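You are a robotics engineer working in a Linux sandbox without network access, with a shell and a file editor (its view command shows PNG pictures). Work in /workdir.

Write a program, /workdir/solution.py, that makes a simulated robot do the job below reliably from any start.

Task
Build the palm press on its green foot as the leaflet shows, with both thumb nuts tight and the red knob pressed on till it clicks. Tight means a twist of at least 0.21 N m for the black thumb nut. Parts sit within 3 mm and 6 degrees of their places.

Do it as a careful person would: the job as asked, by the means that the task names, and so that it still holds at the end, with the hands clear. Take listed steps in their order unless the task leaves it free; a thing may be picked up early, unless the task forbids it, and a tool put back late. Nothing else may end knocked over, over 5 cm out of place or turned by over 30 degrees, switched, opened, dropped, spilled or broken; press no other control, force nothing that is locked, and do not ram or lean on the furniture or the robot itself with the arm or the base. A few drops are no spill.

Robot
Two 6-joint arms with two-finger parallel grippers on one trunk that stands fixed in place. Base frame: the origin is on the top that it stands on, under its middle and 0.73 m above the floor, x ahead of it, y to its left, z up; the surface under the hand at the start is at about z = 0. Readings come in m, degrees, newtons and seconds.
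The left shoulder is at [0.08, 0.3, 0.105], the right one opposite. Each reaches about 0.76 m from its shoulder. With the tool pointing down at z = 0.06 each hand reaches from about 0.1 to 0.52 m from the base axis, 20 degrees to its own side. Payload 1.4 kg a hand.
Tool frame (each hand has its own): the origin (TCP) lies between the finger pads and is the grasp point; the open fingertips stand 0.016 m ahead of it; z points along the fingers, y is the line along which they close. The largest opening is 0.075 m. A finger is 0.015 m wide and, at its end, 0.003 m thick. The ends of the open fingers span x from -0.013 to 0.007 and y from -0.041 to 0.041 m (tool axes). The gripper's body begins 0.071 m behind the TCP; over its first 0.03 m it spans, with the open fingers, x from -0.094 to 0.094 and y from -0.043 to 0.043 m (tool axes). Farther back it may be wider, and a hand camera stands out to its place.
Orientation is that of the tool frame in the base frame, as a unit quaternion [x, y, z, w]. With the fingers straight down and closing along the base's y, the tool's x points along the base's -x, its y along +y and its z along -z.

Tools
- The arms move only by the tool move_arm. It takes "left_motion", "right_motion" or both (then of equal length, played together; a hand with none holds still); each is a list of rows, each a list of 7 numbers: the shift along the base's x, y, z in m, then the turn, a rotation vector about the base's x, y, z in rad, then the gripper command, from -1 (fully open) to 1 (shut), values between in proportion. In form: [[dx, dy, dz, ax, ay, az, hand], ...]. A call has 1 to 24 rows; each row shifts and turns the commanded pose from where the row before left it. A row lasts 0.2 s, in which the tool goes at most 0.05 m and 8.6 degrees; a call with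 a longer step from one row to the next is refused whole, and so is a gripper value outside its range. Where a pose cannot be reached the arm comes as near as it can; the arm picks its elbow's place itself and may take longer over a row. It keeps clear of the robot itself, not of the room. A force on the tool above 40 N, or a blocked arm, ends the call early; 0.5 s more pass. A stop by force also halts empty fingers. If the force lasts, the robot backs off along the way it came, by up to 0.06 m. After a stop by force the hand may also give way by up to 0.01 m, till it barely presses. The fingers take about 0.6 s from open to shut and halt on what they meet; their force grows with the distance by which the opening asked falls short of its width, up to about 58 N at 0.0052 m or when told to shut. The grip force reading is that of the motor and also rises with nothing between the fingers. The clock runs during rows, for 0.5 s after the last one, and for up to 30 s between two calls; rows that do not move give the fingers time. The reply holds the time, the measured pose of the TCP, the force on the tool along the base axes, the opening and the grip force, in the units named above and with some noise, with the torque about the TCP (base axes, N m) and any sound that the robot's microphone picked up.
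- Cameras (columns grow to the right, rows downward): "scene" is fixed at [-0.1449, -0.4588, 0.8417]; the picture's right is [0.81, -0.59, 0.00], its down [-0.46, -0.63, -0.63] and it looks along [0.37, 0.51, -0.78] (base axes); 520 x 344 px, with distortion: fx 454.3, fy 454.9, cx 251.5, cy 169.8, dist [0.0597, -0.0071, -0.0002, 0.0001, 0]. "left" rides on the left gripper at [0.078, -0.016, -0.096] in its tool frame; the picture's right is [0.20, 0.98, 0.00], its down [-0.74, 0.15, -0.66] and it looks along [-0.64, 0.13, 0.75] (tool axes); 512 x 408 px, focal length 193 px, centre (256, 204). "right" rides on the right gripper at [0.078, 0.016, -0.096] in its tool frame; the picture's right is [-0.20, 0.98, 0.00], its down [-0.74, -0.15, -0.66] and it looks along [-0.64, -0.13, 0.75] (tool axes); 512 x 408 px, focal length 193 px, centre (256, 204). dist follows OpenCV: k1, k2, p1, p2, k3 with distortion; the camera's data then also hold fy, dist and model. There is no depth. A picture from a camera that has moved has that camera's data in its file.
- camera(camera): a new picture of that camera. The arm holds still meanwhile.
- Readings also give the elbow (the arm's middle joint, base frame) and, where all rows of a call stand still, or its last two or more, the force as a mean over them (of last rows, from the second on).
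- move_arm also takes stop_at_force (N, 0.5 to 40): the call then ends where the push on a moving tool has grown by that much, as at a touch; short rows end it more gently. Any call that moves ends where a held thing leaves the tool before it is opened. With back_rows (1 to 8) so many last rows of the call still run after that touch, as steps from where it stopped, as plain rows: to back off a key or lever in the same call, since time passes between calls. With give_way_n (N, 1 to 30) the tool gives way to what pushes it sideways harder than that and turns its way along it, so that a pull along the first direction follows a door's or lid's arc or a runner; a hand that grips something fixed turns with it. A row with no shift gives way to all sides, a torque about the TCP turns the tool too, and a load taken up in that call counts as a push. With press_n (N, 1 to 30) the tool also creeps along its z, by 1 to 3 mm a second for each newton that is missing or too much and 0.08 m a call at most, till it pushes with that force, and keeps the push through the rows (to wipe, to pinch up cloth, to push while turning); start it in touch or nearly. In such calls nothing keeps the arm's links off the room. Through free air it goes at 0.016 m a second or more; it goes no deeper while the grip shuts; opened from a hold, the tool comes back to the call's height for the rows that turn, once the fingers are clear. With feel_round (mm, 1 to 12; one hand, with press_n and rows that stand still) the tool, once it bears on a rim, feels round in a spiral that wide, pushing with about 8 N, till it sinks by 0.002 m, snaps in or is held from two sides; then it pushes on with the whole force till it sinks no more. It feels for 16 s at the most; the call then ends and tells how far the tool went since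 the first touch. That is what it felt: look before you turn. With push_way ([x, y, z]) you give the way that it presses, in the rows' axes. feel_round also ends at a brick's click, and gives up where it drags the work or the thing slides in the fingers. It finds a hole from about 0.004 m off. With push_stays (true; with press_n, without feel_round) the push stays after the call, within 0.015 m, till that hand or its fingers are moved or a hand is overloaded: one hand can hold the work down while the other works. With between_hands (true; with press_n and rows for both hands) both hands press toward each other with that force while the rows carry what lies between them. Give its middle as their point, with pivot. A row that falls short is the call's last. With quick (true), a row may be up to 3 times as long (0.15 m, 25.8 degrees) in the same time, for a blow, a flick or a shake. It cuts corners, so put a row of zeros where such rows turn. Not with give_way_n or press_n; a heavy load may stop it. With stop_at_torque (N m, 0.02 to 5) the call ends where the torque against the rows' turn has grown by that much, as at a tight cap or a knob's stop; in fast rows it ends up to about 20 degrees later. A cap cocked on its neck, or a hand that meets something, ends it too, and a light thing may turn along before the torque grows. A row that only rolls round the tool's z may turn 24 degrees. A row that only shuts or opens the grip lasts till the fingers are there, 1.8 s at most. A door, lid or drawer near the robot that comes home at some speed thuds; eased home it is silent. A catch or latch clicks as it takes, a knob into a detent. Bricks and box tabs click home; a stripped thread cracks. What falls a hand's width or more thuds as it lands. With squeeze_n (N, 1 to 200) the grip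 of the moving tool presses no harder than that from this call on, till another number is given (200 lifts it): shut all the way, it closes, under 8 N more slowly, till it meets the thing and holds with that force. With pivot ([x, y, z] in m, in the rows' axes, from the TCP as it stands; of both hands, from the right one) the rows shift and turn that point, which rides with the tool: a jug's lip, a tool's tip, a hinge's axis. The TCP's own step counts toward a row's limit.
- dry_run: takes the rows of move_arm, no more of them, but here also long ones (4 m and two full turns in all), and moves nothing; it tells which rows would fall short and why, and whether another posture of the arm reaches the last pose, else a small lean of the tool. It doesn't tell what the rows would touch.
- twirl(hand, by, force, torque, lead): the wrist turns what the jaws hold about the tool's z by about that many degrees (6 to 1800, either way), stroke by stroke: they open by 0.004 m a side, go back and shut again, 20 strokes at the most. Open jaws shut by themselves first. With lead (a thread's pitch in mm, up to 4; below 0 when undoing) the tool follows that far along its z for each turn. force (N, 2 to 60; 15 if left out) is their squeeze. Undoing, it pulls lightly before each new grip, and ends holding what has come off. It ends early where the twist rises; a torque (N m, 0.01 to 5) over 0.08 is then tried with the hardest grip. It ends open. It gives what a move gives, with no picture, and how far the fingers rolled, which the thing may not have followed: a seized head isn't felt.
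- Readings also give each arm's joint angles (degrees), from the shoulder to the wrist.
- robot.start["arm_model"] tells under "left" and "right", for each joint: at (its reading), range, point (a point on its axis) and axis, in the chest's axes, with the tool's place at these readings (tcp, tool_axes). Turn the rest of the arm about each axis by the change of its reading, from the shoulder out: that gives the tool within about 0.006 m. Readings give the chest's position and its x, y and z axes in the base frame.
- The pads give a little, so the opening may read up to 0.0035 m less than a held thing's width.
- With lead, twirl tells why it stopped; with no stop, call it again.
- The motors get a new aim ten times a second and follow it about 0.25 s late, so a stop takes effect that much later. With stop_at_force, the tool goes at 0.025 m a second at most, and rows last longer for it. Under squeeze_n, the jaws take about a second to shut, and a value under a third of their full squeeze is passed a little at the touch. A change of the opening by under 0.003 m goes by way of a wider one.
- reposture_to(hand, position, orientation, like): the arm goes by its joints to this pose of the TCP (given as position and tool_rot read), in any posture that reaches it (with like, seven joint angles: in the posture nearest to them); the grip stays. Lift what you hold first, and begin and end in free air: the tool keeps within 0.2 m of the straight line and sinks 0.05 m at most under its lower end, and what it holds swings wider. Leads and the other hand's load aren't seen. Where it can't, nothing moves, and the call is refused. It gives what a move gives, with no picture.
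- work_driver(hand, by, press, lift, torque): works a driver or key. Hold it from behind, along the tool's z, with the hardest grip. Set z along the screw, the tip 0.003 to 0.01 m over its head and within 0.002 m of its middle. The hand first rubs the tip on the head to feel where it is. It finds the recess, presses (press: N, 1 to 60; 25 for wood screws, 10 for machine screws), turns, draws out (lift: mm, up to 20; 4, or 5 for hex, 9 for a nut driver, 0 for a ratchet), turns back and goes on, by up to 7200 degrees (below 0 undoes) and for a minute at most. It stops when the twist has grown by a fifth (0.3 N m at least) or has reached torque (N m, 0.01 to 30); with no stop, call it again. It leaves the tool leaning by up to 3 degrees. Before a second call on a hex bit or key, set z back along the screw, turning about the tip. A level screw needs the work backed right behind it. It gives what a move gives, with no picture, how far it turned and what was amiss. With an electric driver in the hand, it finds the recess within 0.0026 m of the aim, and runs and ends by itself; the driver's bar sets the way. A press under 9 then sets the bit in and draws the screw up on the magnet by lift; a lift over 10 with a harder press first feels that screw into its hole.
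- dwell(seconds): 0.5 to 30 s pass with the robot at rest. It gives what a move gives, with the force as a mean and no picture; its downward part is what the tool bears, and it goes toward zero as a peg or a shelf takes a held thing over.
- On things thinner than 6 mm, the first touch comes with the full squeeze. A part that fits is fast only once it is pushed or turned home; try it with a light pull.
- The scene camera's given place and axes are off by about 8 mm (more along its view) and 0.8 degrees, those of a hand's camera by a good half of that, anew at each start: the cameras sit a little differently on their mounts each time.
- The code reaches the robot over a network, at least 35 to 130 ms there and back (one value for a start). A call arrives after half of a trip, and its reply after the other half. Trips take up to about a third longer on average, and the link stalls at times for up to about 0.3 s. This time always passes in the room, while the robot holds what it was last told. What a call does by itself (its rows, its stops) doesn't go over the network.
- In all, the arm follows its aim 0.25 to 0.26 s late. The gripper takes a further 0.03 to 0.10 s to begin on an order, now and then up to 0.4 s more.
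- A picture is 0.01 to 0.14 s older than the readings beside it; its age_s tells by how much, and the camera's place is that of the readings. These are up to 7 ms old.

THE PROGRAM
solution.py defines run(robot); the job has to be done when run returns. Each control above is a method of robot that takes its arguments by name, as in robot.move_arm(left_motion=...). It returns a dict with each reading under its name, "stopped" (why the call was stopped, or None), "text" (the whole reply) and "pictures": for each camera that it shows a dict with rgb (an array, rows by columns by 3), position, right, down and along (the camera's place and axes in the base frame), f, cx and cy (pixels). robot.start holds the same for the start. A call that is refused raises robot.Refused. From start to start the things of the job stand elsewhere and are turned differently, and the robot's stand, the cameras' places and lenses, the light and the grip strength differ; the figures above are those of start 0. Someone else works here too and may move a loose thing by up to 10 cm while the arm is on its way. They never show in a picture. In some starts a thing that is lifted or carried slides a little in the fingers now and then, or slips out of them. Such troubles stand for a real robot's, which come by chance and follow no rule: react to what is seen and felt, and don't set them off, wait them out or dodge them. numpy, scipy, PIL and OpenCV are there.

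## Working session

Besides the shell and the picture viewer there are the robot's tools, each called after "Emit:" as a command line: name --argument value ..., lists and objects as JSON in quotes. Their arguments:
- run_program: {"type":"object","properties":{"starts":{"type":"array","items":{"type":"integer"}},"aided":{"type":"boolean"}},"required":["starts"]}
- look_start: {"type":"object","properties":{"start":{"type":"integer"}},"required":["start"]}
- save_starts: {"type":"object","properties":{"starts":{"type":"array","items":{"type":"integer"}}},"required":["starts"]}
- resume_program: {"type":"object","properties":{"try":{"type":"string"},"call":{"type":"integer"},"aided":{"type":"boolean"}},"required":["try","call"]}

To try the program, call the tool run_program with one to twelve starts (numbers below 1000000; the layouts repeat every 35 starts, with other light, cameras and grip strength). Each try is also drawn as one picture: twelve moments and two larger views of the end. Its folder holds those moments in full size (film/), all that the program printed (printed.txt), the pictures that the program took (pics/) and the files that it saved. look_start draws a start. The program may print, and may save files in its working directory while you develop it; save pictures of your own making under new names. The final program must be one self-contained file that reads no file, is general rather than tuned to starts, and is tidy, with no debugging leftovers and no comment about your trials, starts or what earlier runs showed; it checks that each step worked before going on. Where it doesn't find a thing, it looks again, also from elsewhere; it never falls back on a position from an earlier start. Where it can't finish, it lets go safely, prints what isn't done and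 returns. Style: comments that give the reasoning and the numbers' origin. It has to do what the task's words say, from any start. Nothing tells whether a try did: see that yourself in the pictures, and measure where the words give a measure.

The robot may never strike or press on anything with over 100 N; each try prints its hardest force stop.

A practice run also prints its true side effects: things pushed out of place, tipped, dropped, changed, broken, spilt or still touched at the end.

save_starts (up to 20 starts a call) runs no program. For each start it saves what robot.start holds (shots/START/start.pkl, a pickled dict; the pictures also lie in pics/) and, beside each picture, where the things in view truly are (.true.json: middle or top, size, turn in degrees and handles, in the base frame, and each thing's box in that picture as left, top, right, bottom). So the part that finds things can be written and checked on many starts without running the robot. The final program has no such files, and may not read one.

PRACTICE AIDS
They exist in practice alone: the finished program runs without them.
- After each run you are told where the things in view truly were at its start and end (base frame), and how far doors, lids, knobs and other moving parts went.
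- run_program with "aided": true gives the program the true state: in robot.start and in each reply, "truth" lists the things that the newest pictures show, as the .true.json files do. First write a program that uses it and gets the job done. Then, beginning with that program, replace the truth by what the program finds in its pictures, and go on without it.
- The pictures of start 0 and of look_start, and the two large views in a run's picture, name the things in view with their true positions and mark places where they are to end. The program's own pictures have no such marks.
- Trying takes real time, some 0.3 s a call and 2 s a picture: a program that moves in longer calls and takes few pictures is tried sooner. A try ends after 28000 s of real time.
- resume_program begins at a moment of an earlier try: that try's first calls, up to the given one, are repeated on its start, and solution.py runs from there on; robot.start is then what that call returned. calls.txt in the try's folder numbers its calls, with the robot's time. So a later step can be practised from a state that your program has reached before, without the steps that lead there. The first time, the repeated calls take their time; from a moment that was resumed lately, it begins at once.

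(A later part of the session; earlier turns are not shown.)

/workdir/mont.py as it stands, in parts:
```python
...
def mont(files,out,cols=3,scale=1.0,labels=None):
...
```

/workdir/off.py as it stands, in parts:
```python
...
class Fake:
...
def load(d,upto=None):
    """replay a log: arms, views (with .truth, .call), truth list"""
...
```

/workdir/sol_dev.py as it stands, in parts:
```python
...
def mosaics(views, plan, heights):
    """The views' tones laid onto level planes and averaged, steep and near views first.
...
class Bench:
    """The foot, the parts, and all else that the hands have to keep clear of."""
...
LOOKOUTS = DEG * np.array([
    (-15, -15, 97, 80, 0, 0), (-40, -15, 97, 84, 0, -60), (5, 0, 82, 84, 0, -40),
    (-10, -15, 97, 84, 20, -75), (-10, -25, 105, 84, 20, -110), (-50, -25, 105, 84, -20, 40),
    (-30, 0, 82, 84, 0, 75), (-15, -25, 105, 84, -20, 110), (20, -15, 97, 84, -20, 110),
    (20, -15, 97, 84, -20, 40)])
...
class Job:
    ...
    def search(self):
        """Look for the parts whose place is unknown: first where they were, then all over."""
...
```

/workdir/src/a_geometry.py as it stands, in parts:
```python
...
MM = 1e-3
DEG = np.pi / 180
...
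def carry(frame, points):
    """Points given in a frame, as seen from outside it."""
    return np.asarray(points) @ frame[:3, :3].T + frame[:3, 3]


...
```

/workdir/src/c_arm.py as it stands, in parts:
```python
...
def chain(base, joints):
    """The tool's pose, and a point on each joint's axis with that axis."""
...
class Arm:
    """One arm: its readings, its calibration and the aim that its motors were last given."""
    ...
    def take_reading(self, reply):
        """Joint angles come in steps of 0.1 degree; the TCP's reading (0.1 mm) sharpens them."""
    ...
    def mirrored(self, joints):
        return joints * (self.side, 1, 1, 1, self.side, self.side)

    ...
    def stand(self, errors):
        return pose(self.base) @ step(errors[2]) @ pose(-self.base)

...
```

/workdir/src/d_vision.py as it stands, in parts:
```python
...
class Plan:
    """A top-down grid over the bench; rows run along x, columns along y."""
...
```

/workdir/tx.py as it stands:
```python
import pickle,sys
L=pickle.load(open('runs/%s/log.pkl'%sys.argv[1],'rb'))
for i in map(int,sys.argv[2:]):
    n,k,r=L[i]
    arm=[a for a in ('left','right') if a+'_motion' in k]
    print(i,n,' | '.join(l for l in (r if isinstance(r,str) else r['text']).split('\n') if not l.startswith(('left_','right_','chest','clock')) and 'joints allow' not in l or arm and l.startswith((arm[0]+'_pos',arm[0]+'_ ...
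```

```bash
cd /workdir && sed -n 204,279p runs/019_start5/notes.txt | cut -c1-200; python3 tx.py 019_start5 454 455 456 574 585 604; python3 - <<'E'
import re
for l in open('runs/019_start31/notes.txt'):
    if re.search('TROUBLE|travel|found',l): print(l[:140].rstrip())
E
```

```text
[459 844s] CK trouble
[459 844s] stroke left 31 0.000
[461 845s] travel left [0.227 0.112 0.15 ] safety 1.000 20 0.165 False
[466 861s] turned 0.625 [0.09, 0.13] 29.400 15.800 [6.146 3.162 1.466]
[473 880s] turned 1.250 [0.08, 0.19] 29.400 16.100 [-3.827 -1.614  1.087]
[479 892s] turned 1.271 [0.47] 28.300 57.300 [1.118 0.81  1.303]
[484 896s] measure nut [ 0.  -0.1  0.1 -0.  -0.   0. ] 0.505 [([0.23, 0.11, 0.116], 0)]
[484 896s] CK before spring
[484 896s] grasp spring 0.973 right [-0.  0. 19.] 20.000 True
[485 896s] travel left [0.309 0.35  0.361] safety 1.000 15 0.165 False
[488 902s] travel right [ 0.265 -0.076  0.066] safety 1.000 18 0.165 False
[490 907s] measure spring [ 1.2  0.8 -0.1  0.  -0.   0. ] 0.323 [([0.264, -0.078, 0.008], 0)]
[494 912s]   nudge [-0.479 -0.841 -0.4  ] [ 0.     0.     0.     0.221 -0.073  0.   ] [ 0.013  0.003 -0.031  0.092  0.134 -0.102]
[494 912s] homed 1 [-0.096 -0.009  0.353]
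[495 913s] gripped spring 22.900 56.700
[497 914s] held spring [ 2.5 -0.  -2.8  0.  -1.   0. ] [0.35 0.45 0.27 0.19 0.35 0.35 0.4 ] [([0.263, -0.081, 0.036], 0)]
[498 914s] travel right [0.226 0.059 0.158] safety 1.000 9 0.175 False
[500 919s] CK hover spring
[501 919s] held spring [0.7 0.3 0.4 0.  0.4 0. ] [0.47 0.3  0.26 0.35 0.26 0.38 0.36] [([0.225, 0.057, 0.137], 2)]
[501 919s] measure bridge [-0.9 -0.4 -0.5  0.  -0.  -0.2] 0.556 [([0.23, 0.059, 0.105], 0)]
[503 922s]   nudge [0.94  0.538 1.164] [ 0.     0.     0.    -0.194 -0.185  0.   ] [-0.101 -0.037 -0.316  0.616  0.215  0.1  ]
[504 923s]   nudge [-0.362 -1.469  2.496] [ 0.    -0.41   0.     0.291 -0.087  0.   ] [-0.054  0.158  0.001  0.244  0.189  0.005]
[505 924s]   nudge [-0.787 -1.058 -1.213] [0.    0.    0.    0.282 0.08  0.   ] [ 0.073 -0.057 -0.009 -0.087 -0.089 -0.108]
[506 925s]   nudge [-0.639  0.79  -0.639] [ 0.     0.     0.    -0.093  0.271  0.   ] [-0.023 -0.009  0.026 -0.06  -0.038  0.103]
[507 926s]   nudge [ 0.739  0.124 -0.738] [ 0.     0.     0.    -0.089 -0.183  0.   ] [ 0.069  0.007 -0.038  0.168  0.103  0.003]
[508 928s]   nudge [-0.876 -0.24  -0.812] [0.    0.    0.    0.13  0.206 0.   ] [-0.027  0.    -0.092  0.038 -0.006 -0.097]
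[508 928s] homed 6 [-0.034 -0.017 -0.282]
[508 928s] hover [-0.081 -0.232 12.282] [ 0.159 -0.518  0.058]
[509 929s] tap spring 0 [-0.039 -0.409  5.714] 8.000 [0.2, -0.5, 4.6]
[511 932s]   nudge [ 0.408  0.601 -1.668] [ 0.     0.269  0.    -0.132 -0.     0.   ] [-0.09   0.163 -0.152  0.119  0.105  0.098]
[512 933s]   nudge [ 0.523  0.196 -0.997] [ 0.     0.16   0.    -0.073 -0.116  0.   ] [-0.106  0.182 -0.054  0.259  0.381  0.001]
[513 934s]   nudge [-0.701 -0.695 -1.171] [0.    0.    0.    0.203 0.102 0.   ] [ 0.071  0.037 -0.012  0.166 -0.11   0.003]
[514 935s]   nudge [-1.001 -0.6   -0.982] [0.    0.    0.    0.212 0.195 0.   ] [ 0.005 -0.023  0.021  0.149  0.197  0.   ]
[515 936s]   nudge [-0.815 -0.482 -0.824] [0.    0.    0.    0.171 0.159 0.   ] [0.    0.    0.    0.171 0.159 0.   ]
[516 938s]   nudge [-0.803 -0.48  -0.844] [0.    0.    0.    0.17  0.156 0.   ] [ 0.005  0.005 -0.006  0.16   0.158 -0.001]
[517 939s]   nudge [-0.817 -0.392 -0.842] [0.    0.    0.    0.154 0.171 0.   ] [ 0.025 -0.005 -0.     0.057  0.182 -0.103]
[518 940s]   nudge [-0.951  0.167 -0.723] [0.    0.    0.    0.    0.277 0.   ] [-0.047  0.036 -0.031  0.012  0.2    0.094]
[518 940s] homed 8 [-0.134 -0.022 -0.828]
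[518 940s] hover [-0.296 -0.448 12.828] [ 0.267 -0.77  -0.021]
[519 942s] tap spring 1 [ 1.219 -1.335  5.678] 8.000 [-1.5, -0.7, 2.4]
[521 944s]   nudge [0.838 2.502 3.376] [ 0.    -0.438  0.    -0.591  0.092  0.   ] [-0.078 -0.384 -0.    -0.559  0.102  0.098]
[522 945s]   nudge [1.407 2.327 3.004] [ 0.    -0.38   0.    -0.606 -0.084  0.   ] [ 0.035  0.248 -0.09   0.285  0.231 -0.004]
[523 947s]   nudge [-1.141 -0.381 -1.395] [0.    0.181 0.    0.194 0.258 0.   ] [-0.04  -0.006 -0.178  0.108 -0.059  0.005]
[523 947s] homed 3 [ 0.281 -0.121  0.171]
[523 947s] hover [-0.28   0.694 11.829] [ 0.601 -0.277 -0.038]
[524 948s] tap spring 2 [-0.277  0.524  5.722] 8.000 [-0.9, -0.9, 3.3]
[526 950s] held spring [ 0.4  0.2 -0.2  0.1  0.3  0. ] [0.51 0.3  0.34 0.32 0.3  0.36 0.31] [([0.227, 0.054, 0.131], 2)]
[526 950s] measure bridge [-0.4  0.7 -0.3  0.  -0.  -0.1] 0.561 [([0.23, 0.059, 0.105], 0)]
[528 952s]   nudge [-0.407 -0.36   0.469] [0.    0.    0.    0.105 0.    0.   ] [-0.048 -0.084  0.013  0.007 -0.078 -0.106]
[528 952s] homed 1 [-0.05  -0.196  1.108]
[528 952s] hover [ 0.488 -0.682 10.892] [-0.297  0.177  0.053]
[529 954s] tap spring 3 [ 0.536 -1.085  5.202] 8.000 [-0.1, -0.6, 3.8]
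[531 957s]   nudge [-1.791  1.561  0.331] [ 0.     0.     0.    -0.142  0.676  0.   ] [ 0.149 -0.001 -0.101  0.158 -0.002 -0.006]
[532 958s]   nudge [-0.617  0.147  0.695] [0.    0.    0.    0.    0.184 0.   ] [ 0.03  -0.046  0.026 -0.011  0.153 -0.092]
[533 959s]   nudge [-0.558 -0.125  0.873] [0.    0.    0.    0.072 0.134 0.   ] [ 0.071  0.043 -0.041  0.07  -0.035 -0.008]
[534 960s]   nudge [-0.548 -0.037  0.694] [0.    0.    0.    0.    0.142 0.   ] [ 0.047 -0.048  0.039  0.003 -0.281  0.006]
[535 961s]   nudge [ 0.47  -0.613  0.902] [ 0.     0.     0.     0.073 -0.203  0.   ] [ 0.027 -0.016 -0.034 -0.05   0.109 -0.004]
[535 961s] homed 5 [-0.041  0.293  1.255]
[535 961s] hover [-1.003 -0.246 10.745] [0.109 0.731 0.048]
[536 963s] tap spring 4 [-1.431  0.151  5.265] 8.000 [-1.0, -0.2, 3.8]
[538 966s]   nudge [ 0.363  1.404 -2.261] [ 0.     0.378  0.    -0.274  0.08   0.   ] [ 0.08   0.178  0.111 -0.263 -0.129  0.002]
[539 967s]   nudge [ 0.821  0.802 -2.195] [ 0.     0.356  0.    -0.201 -0.118  0.   ] [ 0.009  0.223 -0.046 -0.124  0.086 -0.002]
[540 968s]   nudge [ 0.533  0.741 -1.073] [ 0.     0.185  0.    -0.178 -0.     0.   ] [ 0.031  0.004  0.04  -0.151 -0.087 -0.003]
[540 968s] homed 3 [ 0.168  0.504 -0.126]
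[540 968s] hover [ 0.716 -0.033 12.126] [ 0.295  0.245 -0.099]
[541 970s] tap spring 5 [ 0.975 -0.942  5.132] 8.000 [-2.1, -0.8, 2.5]
[543 971s] held spring [ 0.1  0.2 -0.2  0.   0.2  0. ] [0.53 0.41 0.38 0.23 0.26 0.4  0.42] [([0.227, 0.052, 0.13], 1)]
[543 971s] measure bridge [-0.8 -0.6 -0.1  0.  -0.  -0.2] 0.592 [([0.23, 0.059, 0.105], 0)]
[545 974s]   nudge [-0.409  0.704  2.502] [ 0.    -0.36   0.    -0.124  0.198  0.   ] [ 0.151  0.052 -0.005  0.162 -0.08  -0.106]
[546 975s]   nudge [-0.88  -0.349 -0.453] [0.    0.    0.    0.15  0.191 0.   ] [ 0.041 -0.018 -0.015  0.147 -0.035  0.107]
[547 976s]   nudge [-0.121 -0.906 -0.542] [ 0.     0.     0.     0.189 -0.083  0.   ] [ 0.055  0.025 -0.077  0.195  0.041 -0.006]
[548 978s]   nudge [-0.439 -0.415 -0.355] [0.    0.    0.    0.122 0.    0.   ] [-0.027 -0.005 -0.011  0.115 -0.012 -0.097]
[548 978s] homed 4 [-0.392 -0.36  -0.231]
[548 978s] hover [-0.015 -1.012 12.231] [0.648 0.063 0.08 ]
[549 979s] tap spring 6 [-0.375 -0.843  4.991] 8.000 [0.2, 0.4, 0.5]
[550 980s] home spring 0 [-0.31  -0.365  4.754] [-0.1, 2.5, 2.8]
454 move_arm left_position: [0.2267, 0.1031, 0.1347] | left_wrist_force: [2.7, -0.6, 0.2] | left_joint angles: [39.5, -7.9, 0.0, 110.0, 75.9, 89.0, 102.9]
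455 move_arm left_position: [0.2375, 0.0942, 0.1338] | left_wrist_force: [0.3, -1.2, -0.7] | left_joint angles: [48.9, 4.7, 0.0, 97.0, 73.1, 89.6, 0.5]
456 move_arm left_position: [0.2376, 0.0872, 0.1337] | left_wrist_force: [-0.7, 0.7, -0.9] | left_joint angles: [50.5, 4.3, 0.0, 97.4, 71.4, 88.9, -6.5] | stopped in row 3 (left hand): the held thing left the tool; the commanded pose is now the measured one
574 move_arm right_position: [0.2722, -0.3487, 0.1897] | right_wrist_force: [0.0, -0.8, 1.5] | right_joint angles: [-49.6, -13.3, 0.0, 115.2, 78.1, 47.7, 33.8] | the right forearm leant on something, up to 12 N | stops so far: 1 | stopped in row 12 (right hand): the arm was blocked (forearm on something outside); the commanded pose is now the measured one
585 move_arm right_position: [0.2661, -0.3387, 0.1992] | right_wrist_force: [0.0, 1.2, -0.2] | right_joint angles: [-48.5, -10.3, 0.0, 111.7, 84.9, 46.5, 26.7] | the right forearm leant on something, up to 21 N | stops so far: 2 | stopped in row 5 (right hand): the arm was blocked; the commanded pose is now the measured one
604 move_arm right_position: [0.2686, -0.3382, 0.1981] | right_wrist_force: [1.3, 0.0, 1.3] | right_joint angles: [-48.0, -10.0, 0.0, 111.9, 84.3, 46.2, 26.8] | the right forearm leant on something, up to 25 N | stops so far: 4 | stopped in row 4 (right hand): the arm was blocked; the commanded pose is now the measured one
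[93 131s] found knob [ 0.218 -0.134 -0.001] 0.446
[93 131s] found nut [0.183 0.258 0.   ] 0.414
[93 131s] found nut [0.195 0.147 0.   ] 0.391
[93 131s] found die [0.422 0.099 0.   ] 0.370
[93 131s] found ram [ 0.36   0.015 -0.   ] 0.357
[93 131s] found bridge [ 0.198 -0.017  0.   ] 0.332
[93 131s] found spring [ 0.426 -0.132  0.   ] 0.223
[95 141s] travel left [0.431 0.251 0.14 ] safety 1.000 20 0.163 False
[98 147s] travel left [0.267 0.189 0.19 ] safety 1.000 11 0.163 False
[101 150s] travel left [0.322 0.326 0.14 ] safety 1.000 32 0.163 False
[104 160s] found sleeve [ 0.367  0.302 -0.   ] 0.225
[106 161s] travel left [0.255 0.079 0.19 ] safety 1.000 35 0.163 False
[110 171s] travel left [0.465 0.059 0.14 ] safety 1.000 15 0.163 False
[113 175s] travel left [0.363 0.18  0.14 ] safety 1.000 22 0.163 False
[118 183s] travel left [0.313 0.305 0.19 ] safety 1.000 24 0.163 False
[122 191s] travel left [0.484 0.427 0.14 ] safety 1.000 10 0.163 False
[125 194s] travel left [0.298 0.451 0.14 ] safety 1.000 26 0.163 False
[129 202s] travel left [0.322 0.35  0.385] safety 1.000 22 0.163 False
[132 208s] travel right [ 0.278 -0.147  0.19 ] safety 1.000 13 0.163 False
[133 212s] TROUBLE right arm: stopped in row 13 (right hand): the arm was blocked (forearm on something outside); the commanded pose is now
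[136 214s] travel right [ 0.324 -0.346  0.395] safety 1.000 11 0.163 False
[139 217s] travel left [0.431 0.251 0.14 ] safety 1.000 20 0.163 False
[142 223s] travel left [0.267 0.189 0.19 ] safety 1.000 11 0.163 False
[145 226s] travel left [0.322 0.326 0.14 ] safety 1.000 32 0.163 False
[150 236s] travel left [0.255 0.079 0.19 ] safety 1.000 35 0.163 False
[154 246s] travel left [0.465 0.059 0.14 ] safety 1.000 15 0.163 False
[157 250s] travel left [0.363 0.18  0.14 ] safety 1.000 22 0.163 False
[162 258s] travel left [0.313 0.305 0.19 ] safety 1.000 24 0.163 False
[166 266s] travel left [0.484 0.427 0.14 ] safety 1.000 10 0.163 False
[169 269s] travel left [0.298 0.451 0.14 ] safety 1.000 26 0.163 False
[173 277s] travel left [0.322 0.35  0.385] safety 1.000 22 0.163 False
[176 284s] travel right [ 0.278 -0.147  0.19 ] safety 1.000 13 0.163 False
[177 287s] TROUBLE right arm: stopped in row 14 (right hand): the arm was blocked (forearm on something outside); the commanded pose is now
[180 290s] travel right [ 0.324 -0.346  0.395] safety 1.000 11 0.163 False
[183 293s] travel left [0.431 0.251 0.14 ] safety 1.000 20 0.163 False
[186 299s] travel left [0.267 0.189 0.19 ] safety 1.000 11 0.163 False
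[189 302s] travel left [0.322 0.326 0.14 ] safety 1.000 32 0.163 False
[194 313s] travel left [0.255 0.079 0.19 ] safety 1.000 35 0.163 False
[198 322s] travel left [0.465 0.059 0.14 ] safety 1.000 15 0.163 False
[201 326s] travel left [0.363 0.18  0.14 ] safety 1.000 22 0.163 False
[206 334s] travel left [0.313 0.305 0.19 ] safety 1.000 24 0.163 False
[210 342s] travel left [0.484 0.427 0.14 ] safety 1.000 10 0.163 False
[213 346s] travel left [0.298 0.451 0.14 ] safety 1.000 26 0.163 False
[217 353s] travel left [0.322 0.35  0.385] safety 1.000 22 0.163 False
[220 360s] travel right [ 0.278 -0.147  0.19 ] safety 1.000 13 0.163 False
[221 363s] TROUBLE right arm: stopped in row 13 (right hand): the arm was blocked (forearm on something outside); the commanded pose is now
[224 366s] travel right [ 0.324 -0.346  0.395] safety 1.000 11 0.163 False
[227 369s] travel left [0.431 0.251 0.14 ] safety 1.000 20 0.163 False
[230 375s] travel left [0.267 0.189 0.19 ] safety 1.000 11 0.163 False
[233 378s] travel left [0.322 0.326 0.14 ] safety 1.000 32 0.163 False
[238 388s] travel left [0.255 0.079 0.19 ] safety 1.000 35 0.163 False
[242 398s] travel left [0.465 0.059 0.14 ] safety 1.000 15 0.163 False
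[245 402s] travel left [0.363 0.18  0.14 ] safety 1.000 22 0.163 False
[250 410s] travel left [0.313 0.305 0.19 ] safety 1.000 24 0.163 False
[254 418s] travel left [0.484 0.427 0.14 ] safety 1.000 10 0.163 False
[257 421s] travel left [0.298 0.451 0.14 ] safety 1.000 26 0.163 False
[261 429s] travel left [0.322 0.35  0.385] safety 1.000 22 0.163 False
[264 436s] travel right [ 0.278 -0.147  0.19 ] safety 1.000 13 0.163 False
[265 439s] TROUBLE right arm: stopped in row 14 (right hand): the arm was blocked (forearm on something outside); the commanded pose is now
[268 442s] travel right [ 0.324 -0.346  0.395] safety 1.000 11 0.163 False
[271 445s] travel left [0.431 0.251 0.14 ] safety 1.000 20 0.163 False
[274 451s] travel left [0.267 0.189 0.19 ] safety 1.000 11 0.163 False
[277 454s] travel left [0.322 0.326 0.14 ] safety 1.000 32 0.163 False
[278 457s] TROUBLE left arm: out of reach
[282 460s] travel left [0.431 0.251 0.14 ] safety 1.000 10 0.163 False
[285 466s] travel left [0.267 0.189 0.19 ] safety 1.000 11 0.163 False
[288 469s] travel left [0.322 0.326 0.14 ] safety 1.000 32 0.163 False
[293 479s] travel left [0.255 0.079 0.19 ] safety 1.000 35 0.163 False
[297 489s] travel left [0.465 0.059 0.14 ] safety 1.000 15 0.163 False
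[300 493s] travel left [0.363 0.18  0.14 ] safety 1.000 22 0.163 False
[305 501s] travel left [0.313 0.305 0.19 ] safety 1.000 24 0.163 False
[309 509s] travel left [0.484 0.427 0.14 ] safety 1.000 10 0.163 False
[312 512s] travel left [0.298 0.451 0.14 ] safety 1.000 26 0.163 False
[316 520s] travel left [0.322 0.35  0.385] safety 1.000 22 0.163 False
[319 526s] travel right [ 0.278 -0.147  0.19 ] safety 1.000 13 0.163 False
[320 530s] TROUBLE right arm: stopped in row 13 (right hand): the arm was blocked (forearm on something outside); the commanded pose is now
[323 532s] travel right [ 0.324 -0.346  0.395] safety 1.000 11 0.163 False
[326 536s] travel left [0.431 0.251 0.14 ] safety 1.000 20 0.163 False
[329 542s] travel left [0.267 0.189 0.19 ] safety 1.000 11 0.163 False
[332 545s] travel left [0.322 0.326 0.14 ] safety 1.000 32 0.163 False
[337 555s] travel left [0.255 0.079 0.19 ] safety 1.000 35 0.163 False
[341 565s] travel left [0.465 0.059 0.14 ] safety 1.000 15 0.163 False
[344 569s] travel left [0.363 0.18  0.14 ] safety 1.000 22 0.163 False
[349 577s] travel left [0.313 0.305 0.19 ] safety 1.000 24 0.163 False
[353 585s] travel left [0.484 0.427 0.14 ] safety 1.000 10 0.163 False
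[356 588s] travel left [0.298 0.451 0.14 ] safety 1.000 26 0.163 False
[360 596s] travel left [0.322 0.35  0.385] safety 1.000 22 0.163 False
[363 602s] travel right [ 0.278 -0.147  0.19 ] safety 1.000 13 0.163 False
[364 606s] TROUBLE right arm: stopped in row 13 (right hand): the arm was blocked (forearm on something outside); the commanded pose is now
[367 608s] travel right [ 0.324 -0.346  0.395] safety 1.000 11 0.163 False
[370 612s] travel left [0.431 0.251 0.14 ] safety 1.000 20 0.163 False
[373 617s] travel left [0.267 0.189 0.19 ] safety 1.000 11 0.163 False
[376 621s] travel left [0.322 0.326 0.14 ] safety 1.000 32 0.163 False
[381 631s] travel left [0.255 0.079 0.19 ] safety 1.000 35 0.163 False
[385 641s] travel left [0.465 0.059 0.14 ] safety 1.000 15 0.163 False
[388 645s] travel left [0.363 0.18  0.14 ] safety 1.000 22 0.163 False
[393 653s] travel left [0.313 0.305 0.19 ] safety 1.000 24 0.163 False
[397 661s] travel left [0.484 0.427 0.14 ] safety 1.000 10 0.163 False
[400 664s] travel left [0.298 0.451 0.14 ] safety 1.000 26 0.163 False
[404 672s] travel left [0.322 0.35  0.385] safety 1.000 22 0.163 False
[407 678s] travel right [ 0.278 -0.147  0.19 ] safety 1.000 13 0.163 False
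[408 682s] TROUBLE right arm: stopped in row 13 (right hand): the arm was blocked (forearm on something outside); the commanded pose is now
```

```bash
cd /workdir && python3 tx.py 019_start31 133 177 278 | cut -c1-330; ls runs/019_start31/film | head -20; cat off.py; cat mont.py
```

```text
133 move_arm right_position: [0.2781, -0.1872, 0.1926] | right_wrist_force: [-1.2, -0.4, -1.8] | right_joint angles: [33.5, -31.8, 0.0, 118.4, 60.8, 113.2, 75.9] | the right forearm leant on something, up to 35 N | hardest press of base, trunk or arm so far: 34 N | stops so far: 1 | stopped in row 13 (right hand): the arm was bl
177 move_arm right_position: [0.2783, -0.1892, 0.1941] | right_wrist_force: [-0.8, -0.3, -2.5] | right_joint angles: [33.3, -31.8, 0.0, 118.1, 61.1, 113.4, 74.9] | the right forearm leant on something, up to 35 N | hardest press of base, trunk or arm so far: 34 N | stops so far: 2 | stopped in row 14 (right hand): the arm was bl
278 move_arm left_position: [0.2689, 0.2246, 0.1816] | left_wrist_force: [-1.5, 2.1, -0.4] | left_joint angles: [48.4, 0.8, 0.0, 102.3, 87.6, 129.6, -0.3] | left hand out of reach, approached as far as the arm can: row 11 (row 11: joint 4 at its end (1 is at the shoulder); short by 0.002 m and 4.0 degrees) | hardest press of bas
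00_0s.png
01_26s.png
02_62s.png
03_87s.png
04_117s.png
05_160s.png
06_213s.png
07_269s.png
08_340s.png
09_421s.png
10_554s.png
11_682s.png
import pickle,json,sys,time,glob
import sol_dev
from sol_dev import *
from mont import mont
KIND={'brass nest die':'die','spacer sleeve':'sleeve','green press bridge':'bridge','return spring':'spring','steel ram':'ram','black thumb nut':'nut','red palm knob':'knob'}
class Fake:
    def __init__(s,start): s.start=start
    def __reduce__(s): return (str,('robot',))
def load(d,upto=None):
    """replay a log: arms, views (with .truth, .call), truth list"""
    L=pickle.load(open(d+'/log.pkl','rb'))[:upto]
    R=Fake(L[0][2]); arms={n:Arm(R,n) for n in ('left','right')}; views=[]; truth={}
    for i,(n,k,r) in enumerate(L):
        if isinstance(r,str): continue
        for t in r.get('truth') or []: truth[t['name'],tuple(t['centre'])]=t
        if n=='move_arm':
            for a in arms.values():
                if a.name+'_motion' in k:
                    T=chain(a.base,a.aim)[0]
                    for row in k[a.name+'_motion']: T=pose(T[:3,3]+row[:3],turn(row[3:6])@T[:3,:3])
                    a.aim=unchain(a.base,T); a.take_reading(r)
        elif n=='reposture_to':
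            a=arms[k['hand']]; a.aim=unchain(a.base,pose(k['position'],Rotation.from_quat(k['orientation']).as_matrix())); a.take_reading(r)
        elif n=='camera' and k['camera'] in arms:
            v=View(arms[k['camera']],r['pictures'][k['camera']]); v.truth=r.get('truth'); v.call=i; views.append(v)
    return list(arms.values()),views,list(truth.values())
def draw(v,things,col=(0,255,255),S=1,im=None,frame=None,others=()):
    if im is None: im=cv2.resize(v.rgb[...,::-1],None,fx=S,fy=S,interpolation=cv2.INTER_CUBIC)
    for t in things:
        p,_=visible_edges(v,t,others)
        for u in v.project(p,frame): 
            x,y=np.rint((u+.5)*S-.5).astype(int)
            if 0<=x<im.shape[1] and 0<=y<im.shape[0]: im[y,x]=col
    return im
def to_room(foot,truth,true_foot=None):
    h=np.array([t for t in truth if t['name']=='ram holder'][0]['centre'])+(-.1,.215,0); h[2]=0
    if abs(h[1]-foot.place[1])>0.04: h[1]+=round((foot.place[1]-h[1])/0.12)*0.12
    return foot.frame@inverse(pose(h,turn(90*DEG*UP)))
import sys,cv2,numpy as np
def mont(files,out,cols=3,scale=1.0,labels=None):
    ims=[cv2.imread(f) if isinstance(f,str) else f for f in files]
    ims=[cv2.resize(i,None,fx=scale,fy=scale,interpolation=cv2.INTER_CUBIC if scale>1 else cv2.INTER_AREA) for i in ims]
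    h=max(i.shape[0] for i in ims);w=max(i.shape[1] for i in ims)
    rows=(len(ims)+cols-1)//cols
    M=np.zeros((rows*h,cols*w,3),np.uint8)
    for k,i in enumerate(ims):
        M[k//cols*h:k//cols*h+i.shape[0],k%cols*w:k%cols*w+i.shape[1]]=i
        t=labels[k] if labels else (files[k][-34:] if isinstance(files[k],str) else str(k))
        cv2.putText(M,t,(k%cols*w+3,k//cols*h+12),0,0.4,(0,255,255),1)
    cv2.imwrite(out,M)
if __name__=='__main__':
    mont(sys.argv[4:],sys.argv[1],int(sys.argv[2]),float(sys.argv[3]))
```

View /workdir/runs/019_start31/film.png

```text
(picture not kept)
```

```bash
cd /workdir && export OMP_NUM_THREADS=1 OPENBLAS_NUM_THREADS=1 && cat > t13.py <<'E'
from off import *
import os
for s,calls in ((5,[574,585,604]),(31,[133,177])):
    L=pickle.load(open('runs/019_start%d/log.pkl'%s,'rb'))
    print(s,'scene cam',L[0][2]['pictures']['scene']['position'])
    a=Arm(Fake(L[0][2]),'right')
    for c in calls:
        a.take_reading(L[c][2]); T,P,W=chain(a.base,a.joints); print(c,(a.joints/DEG).round(0),'elbow',P[2],'pitch',P[3],'swing',P[4],L[c][2]['right_elbow'])
    print(L[calls[0]][2]['text'][-700:])
    # extreme places reached without trouble
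    pts=[]
    for n,k,r in L:
        if n=='move_arm' and not isinstance(r,str) and not r['stopped']:
            a.take_reading(r); pts.append(chain(a.base,a.joints)[1][2:4])
    pts=np.array(pts); 
    for j in (0,1): print(' most -y',pts[pts[:,j,1].argsort()[:3],j])
E
python3 t13.py
```

```text
5 scene cam [-0.296  0.414  0.775]
574 [-50. -13. 115.  78.  42. -34.] elbow [ 0.034 -0.269  0.362] pitch [ 0.197 -0.461  0.37 ] swing [ 0.197 -0.461  0.296] [0.0339, -0.2689, 0.362]
585 [-48. -10. 112.  85.  43. -27.] elbow [ 0.042 -0.28   0.365] pitch [ 0.209 -0.468  0.375] swing [ 0.204 -0.462  0.301] [0.0421, -0.2799, 0.365]
604 [-48. -10. 112.  84.  44. -27.] elbow [ 0.043 -0.281  0.365] pitch [ 0.212 -0.468  0.373] swing [ 0.206 -0.462  0.3  ] [0.0432, -0.281, 0.365]
sition: [0.2722, -0.3487, 0.1897]
right_tool_rot: [0.62, 0.697, 0.358, 0.049]
right_wrist_force: [0.0, -0.8, 1.5]
right_mean force: [0.68, -1.36, -3.03]
right_torque: [0.07, 0.02, -0.02]
right_gripper_width: 0.0749
right_finger_force: 0.0
right_joint angles: [-49.6, -13.3, 0.0, 115.2, 78.1, 47.7, 33.8]
right_elbow: [0.0339, -0.2689, 0.362]
right joints allow a turn about the tool's z of: [80.0, -170.0]
the right forearm leant on something, up to 12 N
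chest position: [0.0001, -0.0, 0.1052]
chest axes: [[1.0, 0.0, 0.0], [0.0, 1.0, 0.0], [0.0, 0.0, 1.0]]
stops so far: 1
stopped in row 12 (right hand): the arm was blocked (forearm on something outside); the commanded pose is now the measured one
 most -y [[ 0.019 -0.422  0.323]
 [-0.005 -0.391  0.334]
 [ 0.001 -0.371  0.344]]
 most -y [[ 0.197 -0.463  0.374]
 [ 0.197 -0.463  0.374]
 [ 0.197 -0.463  0.373]]
31 scene cam [ 0.066 -0.07   1.006]
133 [ 33. -32. 118.  61. -23. -76.] elbow [-0.039 -0.366  0.329] pitch [ 0.162 -0.233  0.404] swing [ 0.195 -0.211  0.341] [-0.039, -0.3659, 0.329]
177 [ 33. -32. 118.  61. -23. -75.] elbow [-0.04  -0.365  0.329] pitch [ 0.162 -0.233  0.405] swing [ 0.195 -0.211  0.343] [-0.0401, -0.3651, 0.3292]
, -0.1872, 0.1926]
right_tool_rot: [0.392, 0.856, 0.113, 0.317]
right_wrist_force: [-1.2, -0.4, -1.8]
right_torque: [0.03, -0.05, -0.03]
right_gripper_width: 0.075
right_finger_force: 0.1
right_joint angles: [33.5, -31.8, 0.0, 118.4, 60.8, 113.2, 75.9]
right_elbow: [-0.039, -0.3659, 0.329]
right joints allow a turn about the tool's z of: [40.0, -210.0]
the right forearm leant on something, up to 35 N
chest position: [-0.0002, 0.0002, 0.105]
chest axes: [[1.0, 0.0, 0.0], [0.0, 1.0, 0.0], [0.0, 0.0, 1.0]]
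hardest press of base, trunk or arm so far: 34 N
stops so far: 1
stopped in row 13 (right hand): the arm was blocked (forearm on something outside); the commanded pose is now the measured one
 most -y [[ 0.002 -0.369  0.345]
 [ 0.048 -0.359  0.357]
 [-0.03  -0.359  0.336]]
 most -y [[ 0.236 -0.365  0.452]
 [ 0.235 -0.364  0.453]
 [ 0.314 -0.324  0.461]]
```

View /workdir/runs/019_start5/film.png

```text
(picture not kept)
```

```bash
cd /workdir && export OMP_NUM_THREADS=1 OPENBLAS_NUM_THREADS=1 && cat > t13.py <<'E'
from off import *
ims=[]
for s in (5,31,1,23):
    arms,views,foot,truth=pickle.load(open('tmp/S%d.pkl'%s,'rb'))
    b=Bench(views,foot); print(s,foot.place,b.wall)
    plan=Plan((-0.15,-0.8),(0.7,0.7),2.5*MM); t=mosaics(views,plan,[0])[0]
    im=np.clip(np.exp(np.dstack([t[0]+t[2],t[0],t[0]+t[1]]))*(90,130,150),0,255).astype(np.uint8)
    for y in np.arange(-.7,.7,.1): im[:15,int((y+.8)/plan.cell)]=255
    im[:,int((b.wall+.8)/plan.cell)]=(0,0,255)
    ims.append(np.ascontiguousarray(im[::-1,::-1]))
mont(ims,'tmp/m.png',2,1)
E
python3 t13.py
```

```text
5 [0.229 0.064 0.   ] -0.5445000000000042
31 [0.299 0.16  0.   ] -0.45150000000000756
1 [0.234 0.11  0.   ] -0.5055000000000056
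23 [ 0.217 -0.295  0.   ] -0.7
```

View /workdir/tmp/m.png

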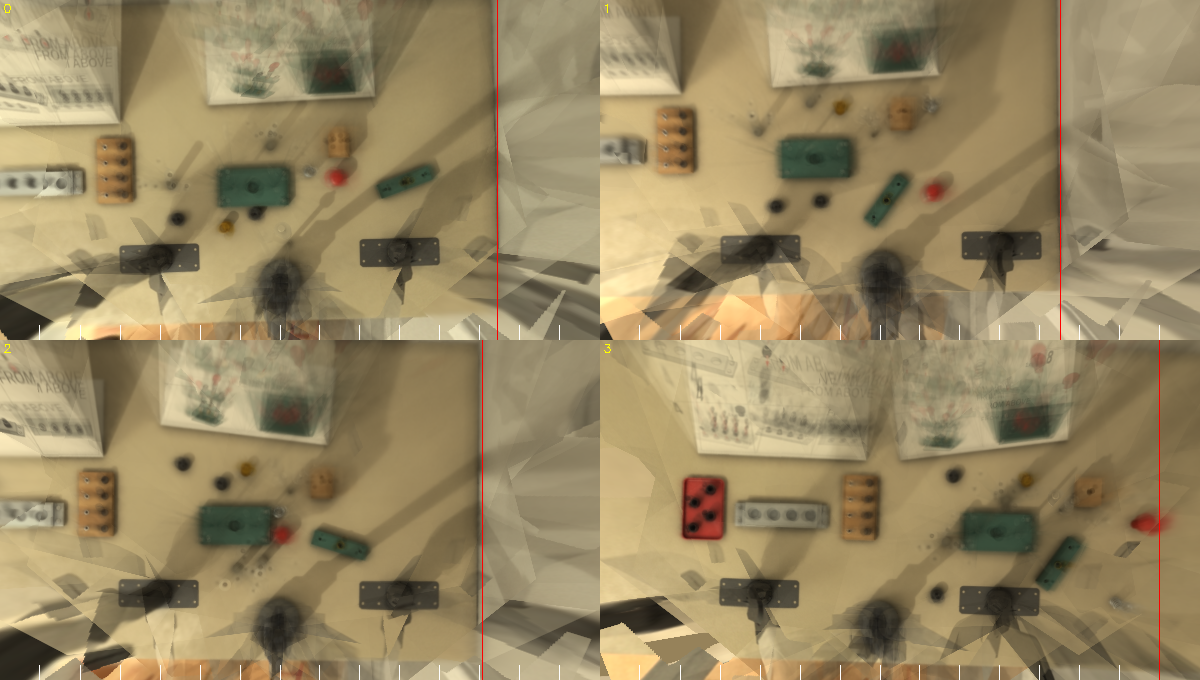

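```bash
cd /workdir && export OMP_NUM_THREADS=1 OPENBLAS_NUM_THREADS=1 && cat >> off.py <<'E'
def ck(run,call=None):
    import os
    fs=sorted(glob.glob('runs/%s/ck*.pkl'%run),key=lambda f:int(f.split('ck')[-1][:-4]))
    if call is not None: fs=[f for f in fs if int(f.split('ck')[-1][:-4])<=call]
    return pickle.load(open(fs[-1],'rb'))
def log(run): return pickle.load(open('runs/%s/log.pkl'%run,'rb'))
E
cat > t13.py <<'E'
from off import *
import re
for s,calls in ((5,[574,585,604]),(31,[133,177])):
    L=log('019_start%d'%s); job,_=ck('019_start%d'%s); a=job.arms[1]
    for c in calls:
        a.take_reading(L[c][2]); P=carry(a.stand(a.errors),chain(a.base,a.joints+a.errors[0])[1]); print(s,c,'gaps',P[2:5,1]-job.bench.wall)
    for j in a.mirrored(LOOKOUTS): 
        P=carry(a.stand(a.errors),chain(a.base,j+a.errors[0])[1]); print((j/DEG)[:2],(P[2:5,1]-job.bench.wall).round(3),end=';')
    print()
for d in sorted(glob.glob('runs/009*')+glob.glob('runs/01[4789]*')):
    L=pickle.load(open(d+'/log.pkl','rb'))
    f=[(i,l) for i,(n,k,r) in enumerate(L) if not isinstance(r,str) for l in r.get('text','').split('\n') if re.search('leant|bump|brush|struck|touch',l)]
    if f: print(d,len(f),f[:2])
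E
python3 t13.py
```

```text
5 574 gaps [0.276 0.089 0.087]
5 585 gaps [0.266 0.082 0.086]
5 604 gaps [0.265 0.082 0.086]
[ 15. -15.] [0.232 0.299 0.306];[ 40. -15.] [0.214 0.369 0.382];[-5.  0.] [0.245 0.231 0.23 ];[ 10. -15.] [0.236 0.283 0.287];[ 10. -25.] [0.228 0.274 0.278];[ 50. -25.] [0.174 0.354 0.372];[30.  0.] [0.256 0.379 0.39 ];[ 15. -25.] [0.22  0.286 0.292];[-20. -15.] [0.261 0.188 0.181];[-20. -15.] [0.261 0.188 0.181];
31 133 gaps [0.087 0.222 0.247]
31 177 gaps [0.087 0.221 0.247]
[ 15. -15.] [0.14  0.203 0.211];[ 40. -15.] [0.122 0.274 0.29 ];[-5.  0.] [0.152 0.134 0.132];[ 10. -15.] [0.145 0.188 0.192];[ 10. -25.] [0.137 0.179 0.184];[ 50. -25.] [0.083 0.261 0.282];[30.  0.] [0.164 0.283 0.295];[ 15. -25.] [0.129 0.191 0.198];[-20. -15.] [0.169 0.092 0.083];[-20. -15.] [0.169 0.092 0.083];
runs/014_start1 2 [(124, 'the left forearm leant on something, up to 10 N'), (125, 'the left forearm leant on something, up to 20 N')]
runs/014_start11 2 [(553, 'the right upper arm leant on something, up to 5 N'), (564, 'the right upper arm leant on something, up to 4 N')]
runs/019_start31 12 [(133, 'the right forearm leant on something, up to 35 N'), (134, 'the right forearm leant on something, up to 5 N')]
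runs/019_start5 13 [(574, 'the right forearm leant on something, up to 12 N'), (575, 'the right forearm leant on something, up to 5 N')]
```

```bash
cd /workdir; for s in 9 16; do echo == $s; grep -v nudge runs/019_start$s/notes.txt | grep -B4 TROUBLE | cut -c1-170 | head -34; done; grep nudge runs/019_start16/notes.txt | tail -8 | cut -c1-150
```

```text
== 9
[173 268s] CK before bridge
[173 268s] grasp bridge 0.211 left [25.  0. 18.] 0.000 [ 0.29  0.24 -0.  ]
[175 274s] travel left [0.062 0.123 0.06 ] safety 1.000 13 0.163 False
[177 278s] measure bridge [ 0.9  0.3  0.2  0.  -0.1 -0. ] 0.562 [([0.069, 0.146, 0.012], 0)]
[178 278s] TROUBLE the left arm would meet the robot at the bridge
[180 280s] CK trouble
[180 280s] grasp bridge 0.192 left [-50.   0.  14.] -30.000 [ 0.29  0.24 -0.  ]
[187 286s] travel left [0.06  0.194 0.06 ] safety 0.300 0 0.263 True
[187 286s] TROUBLE the left arm has no clear way
[189 290s] CK trouble
[189 290s] grasp bridge 0.040 left [25.  0. 18.] 0.000 [ 0.29  0.24 -0.  ]
[191 295s] travel left [0.062 0.122 0.06 ] safety 1.000 8 0.163 False
[193 298s] measure bridge [ 0.1 -0.6  0.1  0.  -0.1 -0. ] 0.572 [([0.069, 0.146, 0.012], 0)]
[194 298s] TROUBLE the left arm would meet the robot at the bridge
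[196 301s] CK trouble
[196 301s] grasp bridge 0.040 left [25.  0. 18.] 0.000 [ 0.29  0.24 -0.  ]
[198 306s] travel left [0.061 0.122 0.06 ] safety 1.000 9 0.163 False
[200 309s] measure bridge [ 0.8  1.   0.3  0.  -0.1  0.2] 0.524 [([0.069, 0.146, 0.012], 0)]
[201 309s] TROUBLE the left arm would meet the robot at the bridge
[203 312s] CK trouble
[203 312s] grasp bridge 0.044 left [-50.   0.  14.] -30.000 [ 0.29  0.24 -0.  ]
[210 317s] travel left [0.061 0.193 0.061] safety 0.300 0 0.263 True
[210 317s] TROUBLE the left arm has no clear way
[212 321s] CK trouble
[212 321s] grasp bridge 0.044 left [-50.   0.  14.] -30.000 [ 0.29  0.24 -0.  ]
[219 327s] travel left [0.061 0.193 0.061] safety 0.300 0 0.263 True
[219 327s] TROUBLE the left arm has no clear way
[221 331s] CK trouble
[221 331s] grasp bridge 0.044 left [-50.   0.  14.] -30.000 [ 0.29  0.24 -0.  ]
[228 336s] travel left [0.061 0.193 0.061] safety 0.300 0 0.263 True
[228 336s] TROUBLE the left arm has no clear way
[230 340s] CK trouble
[230 340s] grasp bridge 0.044 left [-50.   0.  14.] -30.000 [ 0.29  0.24 -0.  ]
[237 345s] travel left [0.061 0.193 0.061] safety 0.300 0 0.263 True
== 16
[164 242s] CK hover sleeve
[165 242s] held sleeve [-0.2  0.3 -0.2  0.  -0.6 -0. ] [0.43 0.41 0.39 0.41 0.36 0.36 0.39] [([0.238, 0.071, 0.14], 3)]
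[165 242s] measure foot [-0.7  1.4  0.1  0.1  0.  -0. ] 0.435 []
[169 247s] not homed [ -9.576 -10.555  -0.186] [[ 0.017 -0.133 -0.175 -0.23  -0.169  0.153] [-0.205  0.054  0.051 -0.925 -0.817  0.019]]
[169 247s] TROUBLE the left hand does not get where it is sent
[171 250s] CK trouble
[172 250s] travel left [ 0.344 -0.118  0.068] safety 1.000 15 0.203 False
[174 254s] held sleeve [-1.1  0.  -0.1  0.   0.6  0. ] [0.14 0.14 0.14 0.12 0.12 0.15 0.14] [([0.337, -0.115, 0.038], 0)]
[174 254s] TROUBLE the sleeve is not seen in the fingers
[176 256s] CK trouble
[177 256s] travel left [ 0.344 -0.118  0.068] safety 1.000 11 0.203 False
[179 260s] held sleeve [-1.4 -0.2 -7.6 -0.   1.1  0. ] [0.13 0.13 0.18 0.16 0.12 0.14 0.12] [([0.337, -0.114, 0.038], 0)]
[179 260s] TROUBLE the sleeve is not seen in the fingers
[181 262s] CK trouble
[182 262s] travel left [ 0.344 -0.118  0.068] safety 1.000 11 0.203 False
[184 265s] held sleeve [-1.9  0.  -4.1  0.   1.1  0. ] [0.15 0.18 0.17 0.16 0.15 0.12 0.15] [([0.338, -0.112, 0.038], 0)]
[184 265s] TROUBLE the sleeve is not seen in the fingers
[186 268s] CK trouble
[187 268s] travel left [ 0.344 -0.118  0.068] safety 1.000 11 0.203 False
[189 271s] held sleeve [ 0.3  0.   0.4  0.  -0.  -0. ] [0.16 0.16 0.18 0.15 0.15 0.13 0.15] [([0.339, -0.115, 0.038], 0)]
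[189 271s] TROUBLE the sleeve is not seen in the fingers
[191 274s] CK trouble
[192 274s] travel left [ 0.344 -0.118  0.068] safety 1.000 11 0.203 False
[193 277s] REPLY move_arm {'stopped': 'stopped in row 12 (left hand): the force on the tool passed its limit at 40 N (the readings are from after the stop); the commanded
[193 277s] TROUBLE left arm: stopped in row 12 (left hand): the force on the tool passed its limit at 40 N (the readings are from after the stop); the commanded pose is n
[195 279s] CK trouble
[196 279s] travel left [ 0.344 -0.118  0.068] safety 1.000 11 0.203 False
[198 282s] held sleeve [-2.2 -0.1 -7.3 -0.   1.4  0. ] [0.14 0.13 0.18 0.16 0.18 0.13 0.18] [([0.339, -0.115, 0.038], 1)]
[198 282s] TROUBLE the sleeve is not seen in the fingers
[200 285s] CK trouble
[201 285s] travel left [ 0.344 -0.118  0.068] safety 1.000 11 0.203 False
[203 288s] held sleeve [-1.9 -0.1 -7.5 -0.1  1.2  0. ] [0.15 0.16 0.19 0.13 0.15 0.17 0.19] [([0.34, -0.115, 0.038], 1)]
[203 288s] TROUBLE the sleeve is not seen in the fingers
[133 201s]   nudge [ 0.192  1.069 -0.157] [0.    0.    0.    0.224 0.171 0.   ] [-0.013  0.017  0.017  0.228 -0.035  0.001]
[134 202s]   nudge [-0.561  0.971 -0.382] [ 0.     0.     0.     0.256 -0.077  0.   ] [ 0.016 -0.01   0.004  0.166  0.13  -0.002]
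[143 211s]   nudge [-0.778 -1.071  3.964] [ 0.    -0.603  0.    -0.155 -0.309  0.   ] [-0.149  0.183 -0.007  0.348  0.169  0.006]
[144 212s]   nudge [-0.343  1.53  -1.217] [0.    0.    0.    0.297 0.106 0.   ] [ 0.041 -0.023 -0.003  0.311 -0.376 -0.005]
[145 213s]   nudge [-0.677  1.687 -1.249] [0.    0.    0.    0.353 0.    0.   ] [-0.035 -0.042  0.015  0.027  0.085  0.004]
[167 245s]   nudge [ -8.962 -10.674  -0.437] [ 0.     0.     0.    -0.593 -2.     0.   ] [-0.086 -0.005  0.021 -0.569 -1.992  0.098]
[168 246s]   nudge [ -9.184 -10.698  -0.1  ] [ 0.     0.     0.    -0.568 -2.     0.   ] [-0.093  0.026 -0.016 -0.505 -1.996 -0.001]
[169 247s]   nudge [ -9.678 -10.805  -0.203] [ 0.     0.     0.    -0.522 -2.     0.   ] [-0.002 -0.009  0.008 -0.506 -2.001  0.   ]
```

```bash
cd /workdir && grep -v nudge runs/019_start16/notes.txt | awk -F'[][ ]' '$2>=148 && $2<=166' | cut -c1-170; python3 tx.py 019_start16 163 164 166 167 169 170| cut -c1-300; ls runs/019_start16/dbg | tail -12; python3 mont.py tmp/m.png 4 1 runs/019_start16/dbg/165_sleeve.png runs/019_start16/dbg/165_foot.png runs/019_start16/dbg/174_sleeve.png runs/019_start5/dbg/501_spring.png runs/019_start5/dbg/497_spring.png runs/019_start5/dbg/490_spring.png runs/019_start5/dbg/551_spring.png runs/019_start5/dbg/566_spring.png
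```

```text
[151 223s] measure sleeve [-0.3  0.4 -0.3 -0.  -0.  -0. ] 0.562 [([0.23, -0.04, 0.056], 0)]
[151 223s] CK before sleeve
[151 223s] grasp sleeve 0.877 left [ 0.  0. 50.] 20.000 True
[153 227s] travel left [0.332 0.266 0.111] safety 1.000 14 0.163 False
[155 231s] measure sleeve [ 0.1 -0.3  0.1 -0.   0.  -0.1] 0.660 [([0.327, 0.268, 0.038], 0)]
[158 234s] homed 0 [ 0.161 -0.282 -1.071]
[159 236s] gripped sleeve 20.700 49.700
[161 237s] held sleeve [-2.3  0.   0.2 -0.1  1.1  0. ] [0.36 0.39 0.41 0.18 0.41 0.24 0.26] [([0.324, 0.266, 0.038], 1)]
[162 237s] travel left [0.234 0.061 0.194] safety 1.000 13 0.203 False
[164 242s] CK hover sleeve
[165 242s] held sleeve [-0.2  0.3 -0.2  0.  -0.6 -0. ] [0.43 0.41 0.39 0.41 0.36 0.36 0.39] [([0.238, 0.071, 0.14], 3)]
[165 242s] measure foot [-0.7  1.4  0.1  0.1  0.  -0. ] 0.435 []
163 move_arm left_position: [0.2389, 0.0754, 0.1913] | left_wrist_force: [3.0, 1.0, 1.3] | left_joint angles: [52.3, -2.5, 0.0, 91.5, 72.5, 91.4, -0.1]
164 move_arm left_position: [0.2378, 0.0761, 0.1856] | left_wrist_force: [4.1, 0.4, 0.9] | left_joint angles: [52.5, -3.5, 0.0, 93.9, 70.6, 91.7, -0.1]
166 move_arm left_position: [0.2379, 0.075, 0.1819] | left_wrist_force: [3.5, 2.7, 1.3] | left_joint angles: [52.9, -2.8, 0.0, 93.9, 70.6, 92.1, 0.1]
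167 move_arm left_position: [0.2384, 0.0751, 0.182] | left_wrist_force: [1.2, 1.2, -1.2] | left_joint angles: [52.8, -2.8, 0.0, 93.9, 70.6, 92.1, 0.0]
169 move_arm left_position: [0.2389, 0.0752, 0.1821] | left_wrist_force: [0.9, 1.1, 0.1] | left_joint angles: [52.7, -2.8, 0.0, 93.9, 70.5, 92.1, 0.0]
170 move_arm left_position: [0.2408, 0.0767, 0.2192] | left_wrist_force: [-0.8, 1.6, -3.8] | left_joint angles: [52.4, -0.3, 0.0, 82.6, 79.4, 92.3, -0.3]
141_sleeve.png
151_sleeve.png
155_sleeve.png
161_sleeve.png
165_foot.png
165_sleeve.png
174_sleeve.png
179_sleeve.png
184_sleeve.png
189_sleeve.png
198_sleeve.png
203_sleeve.png
```

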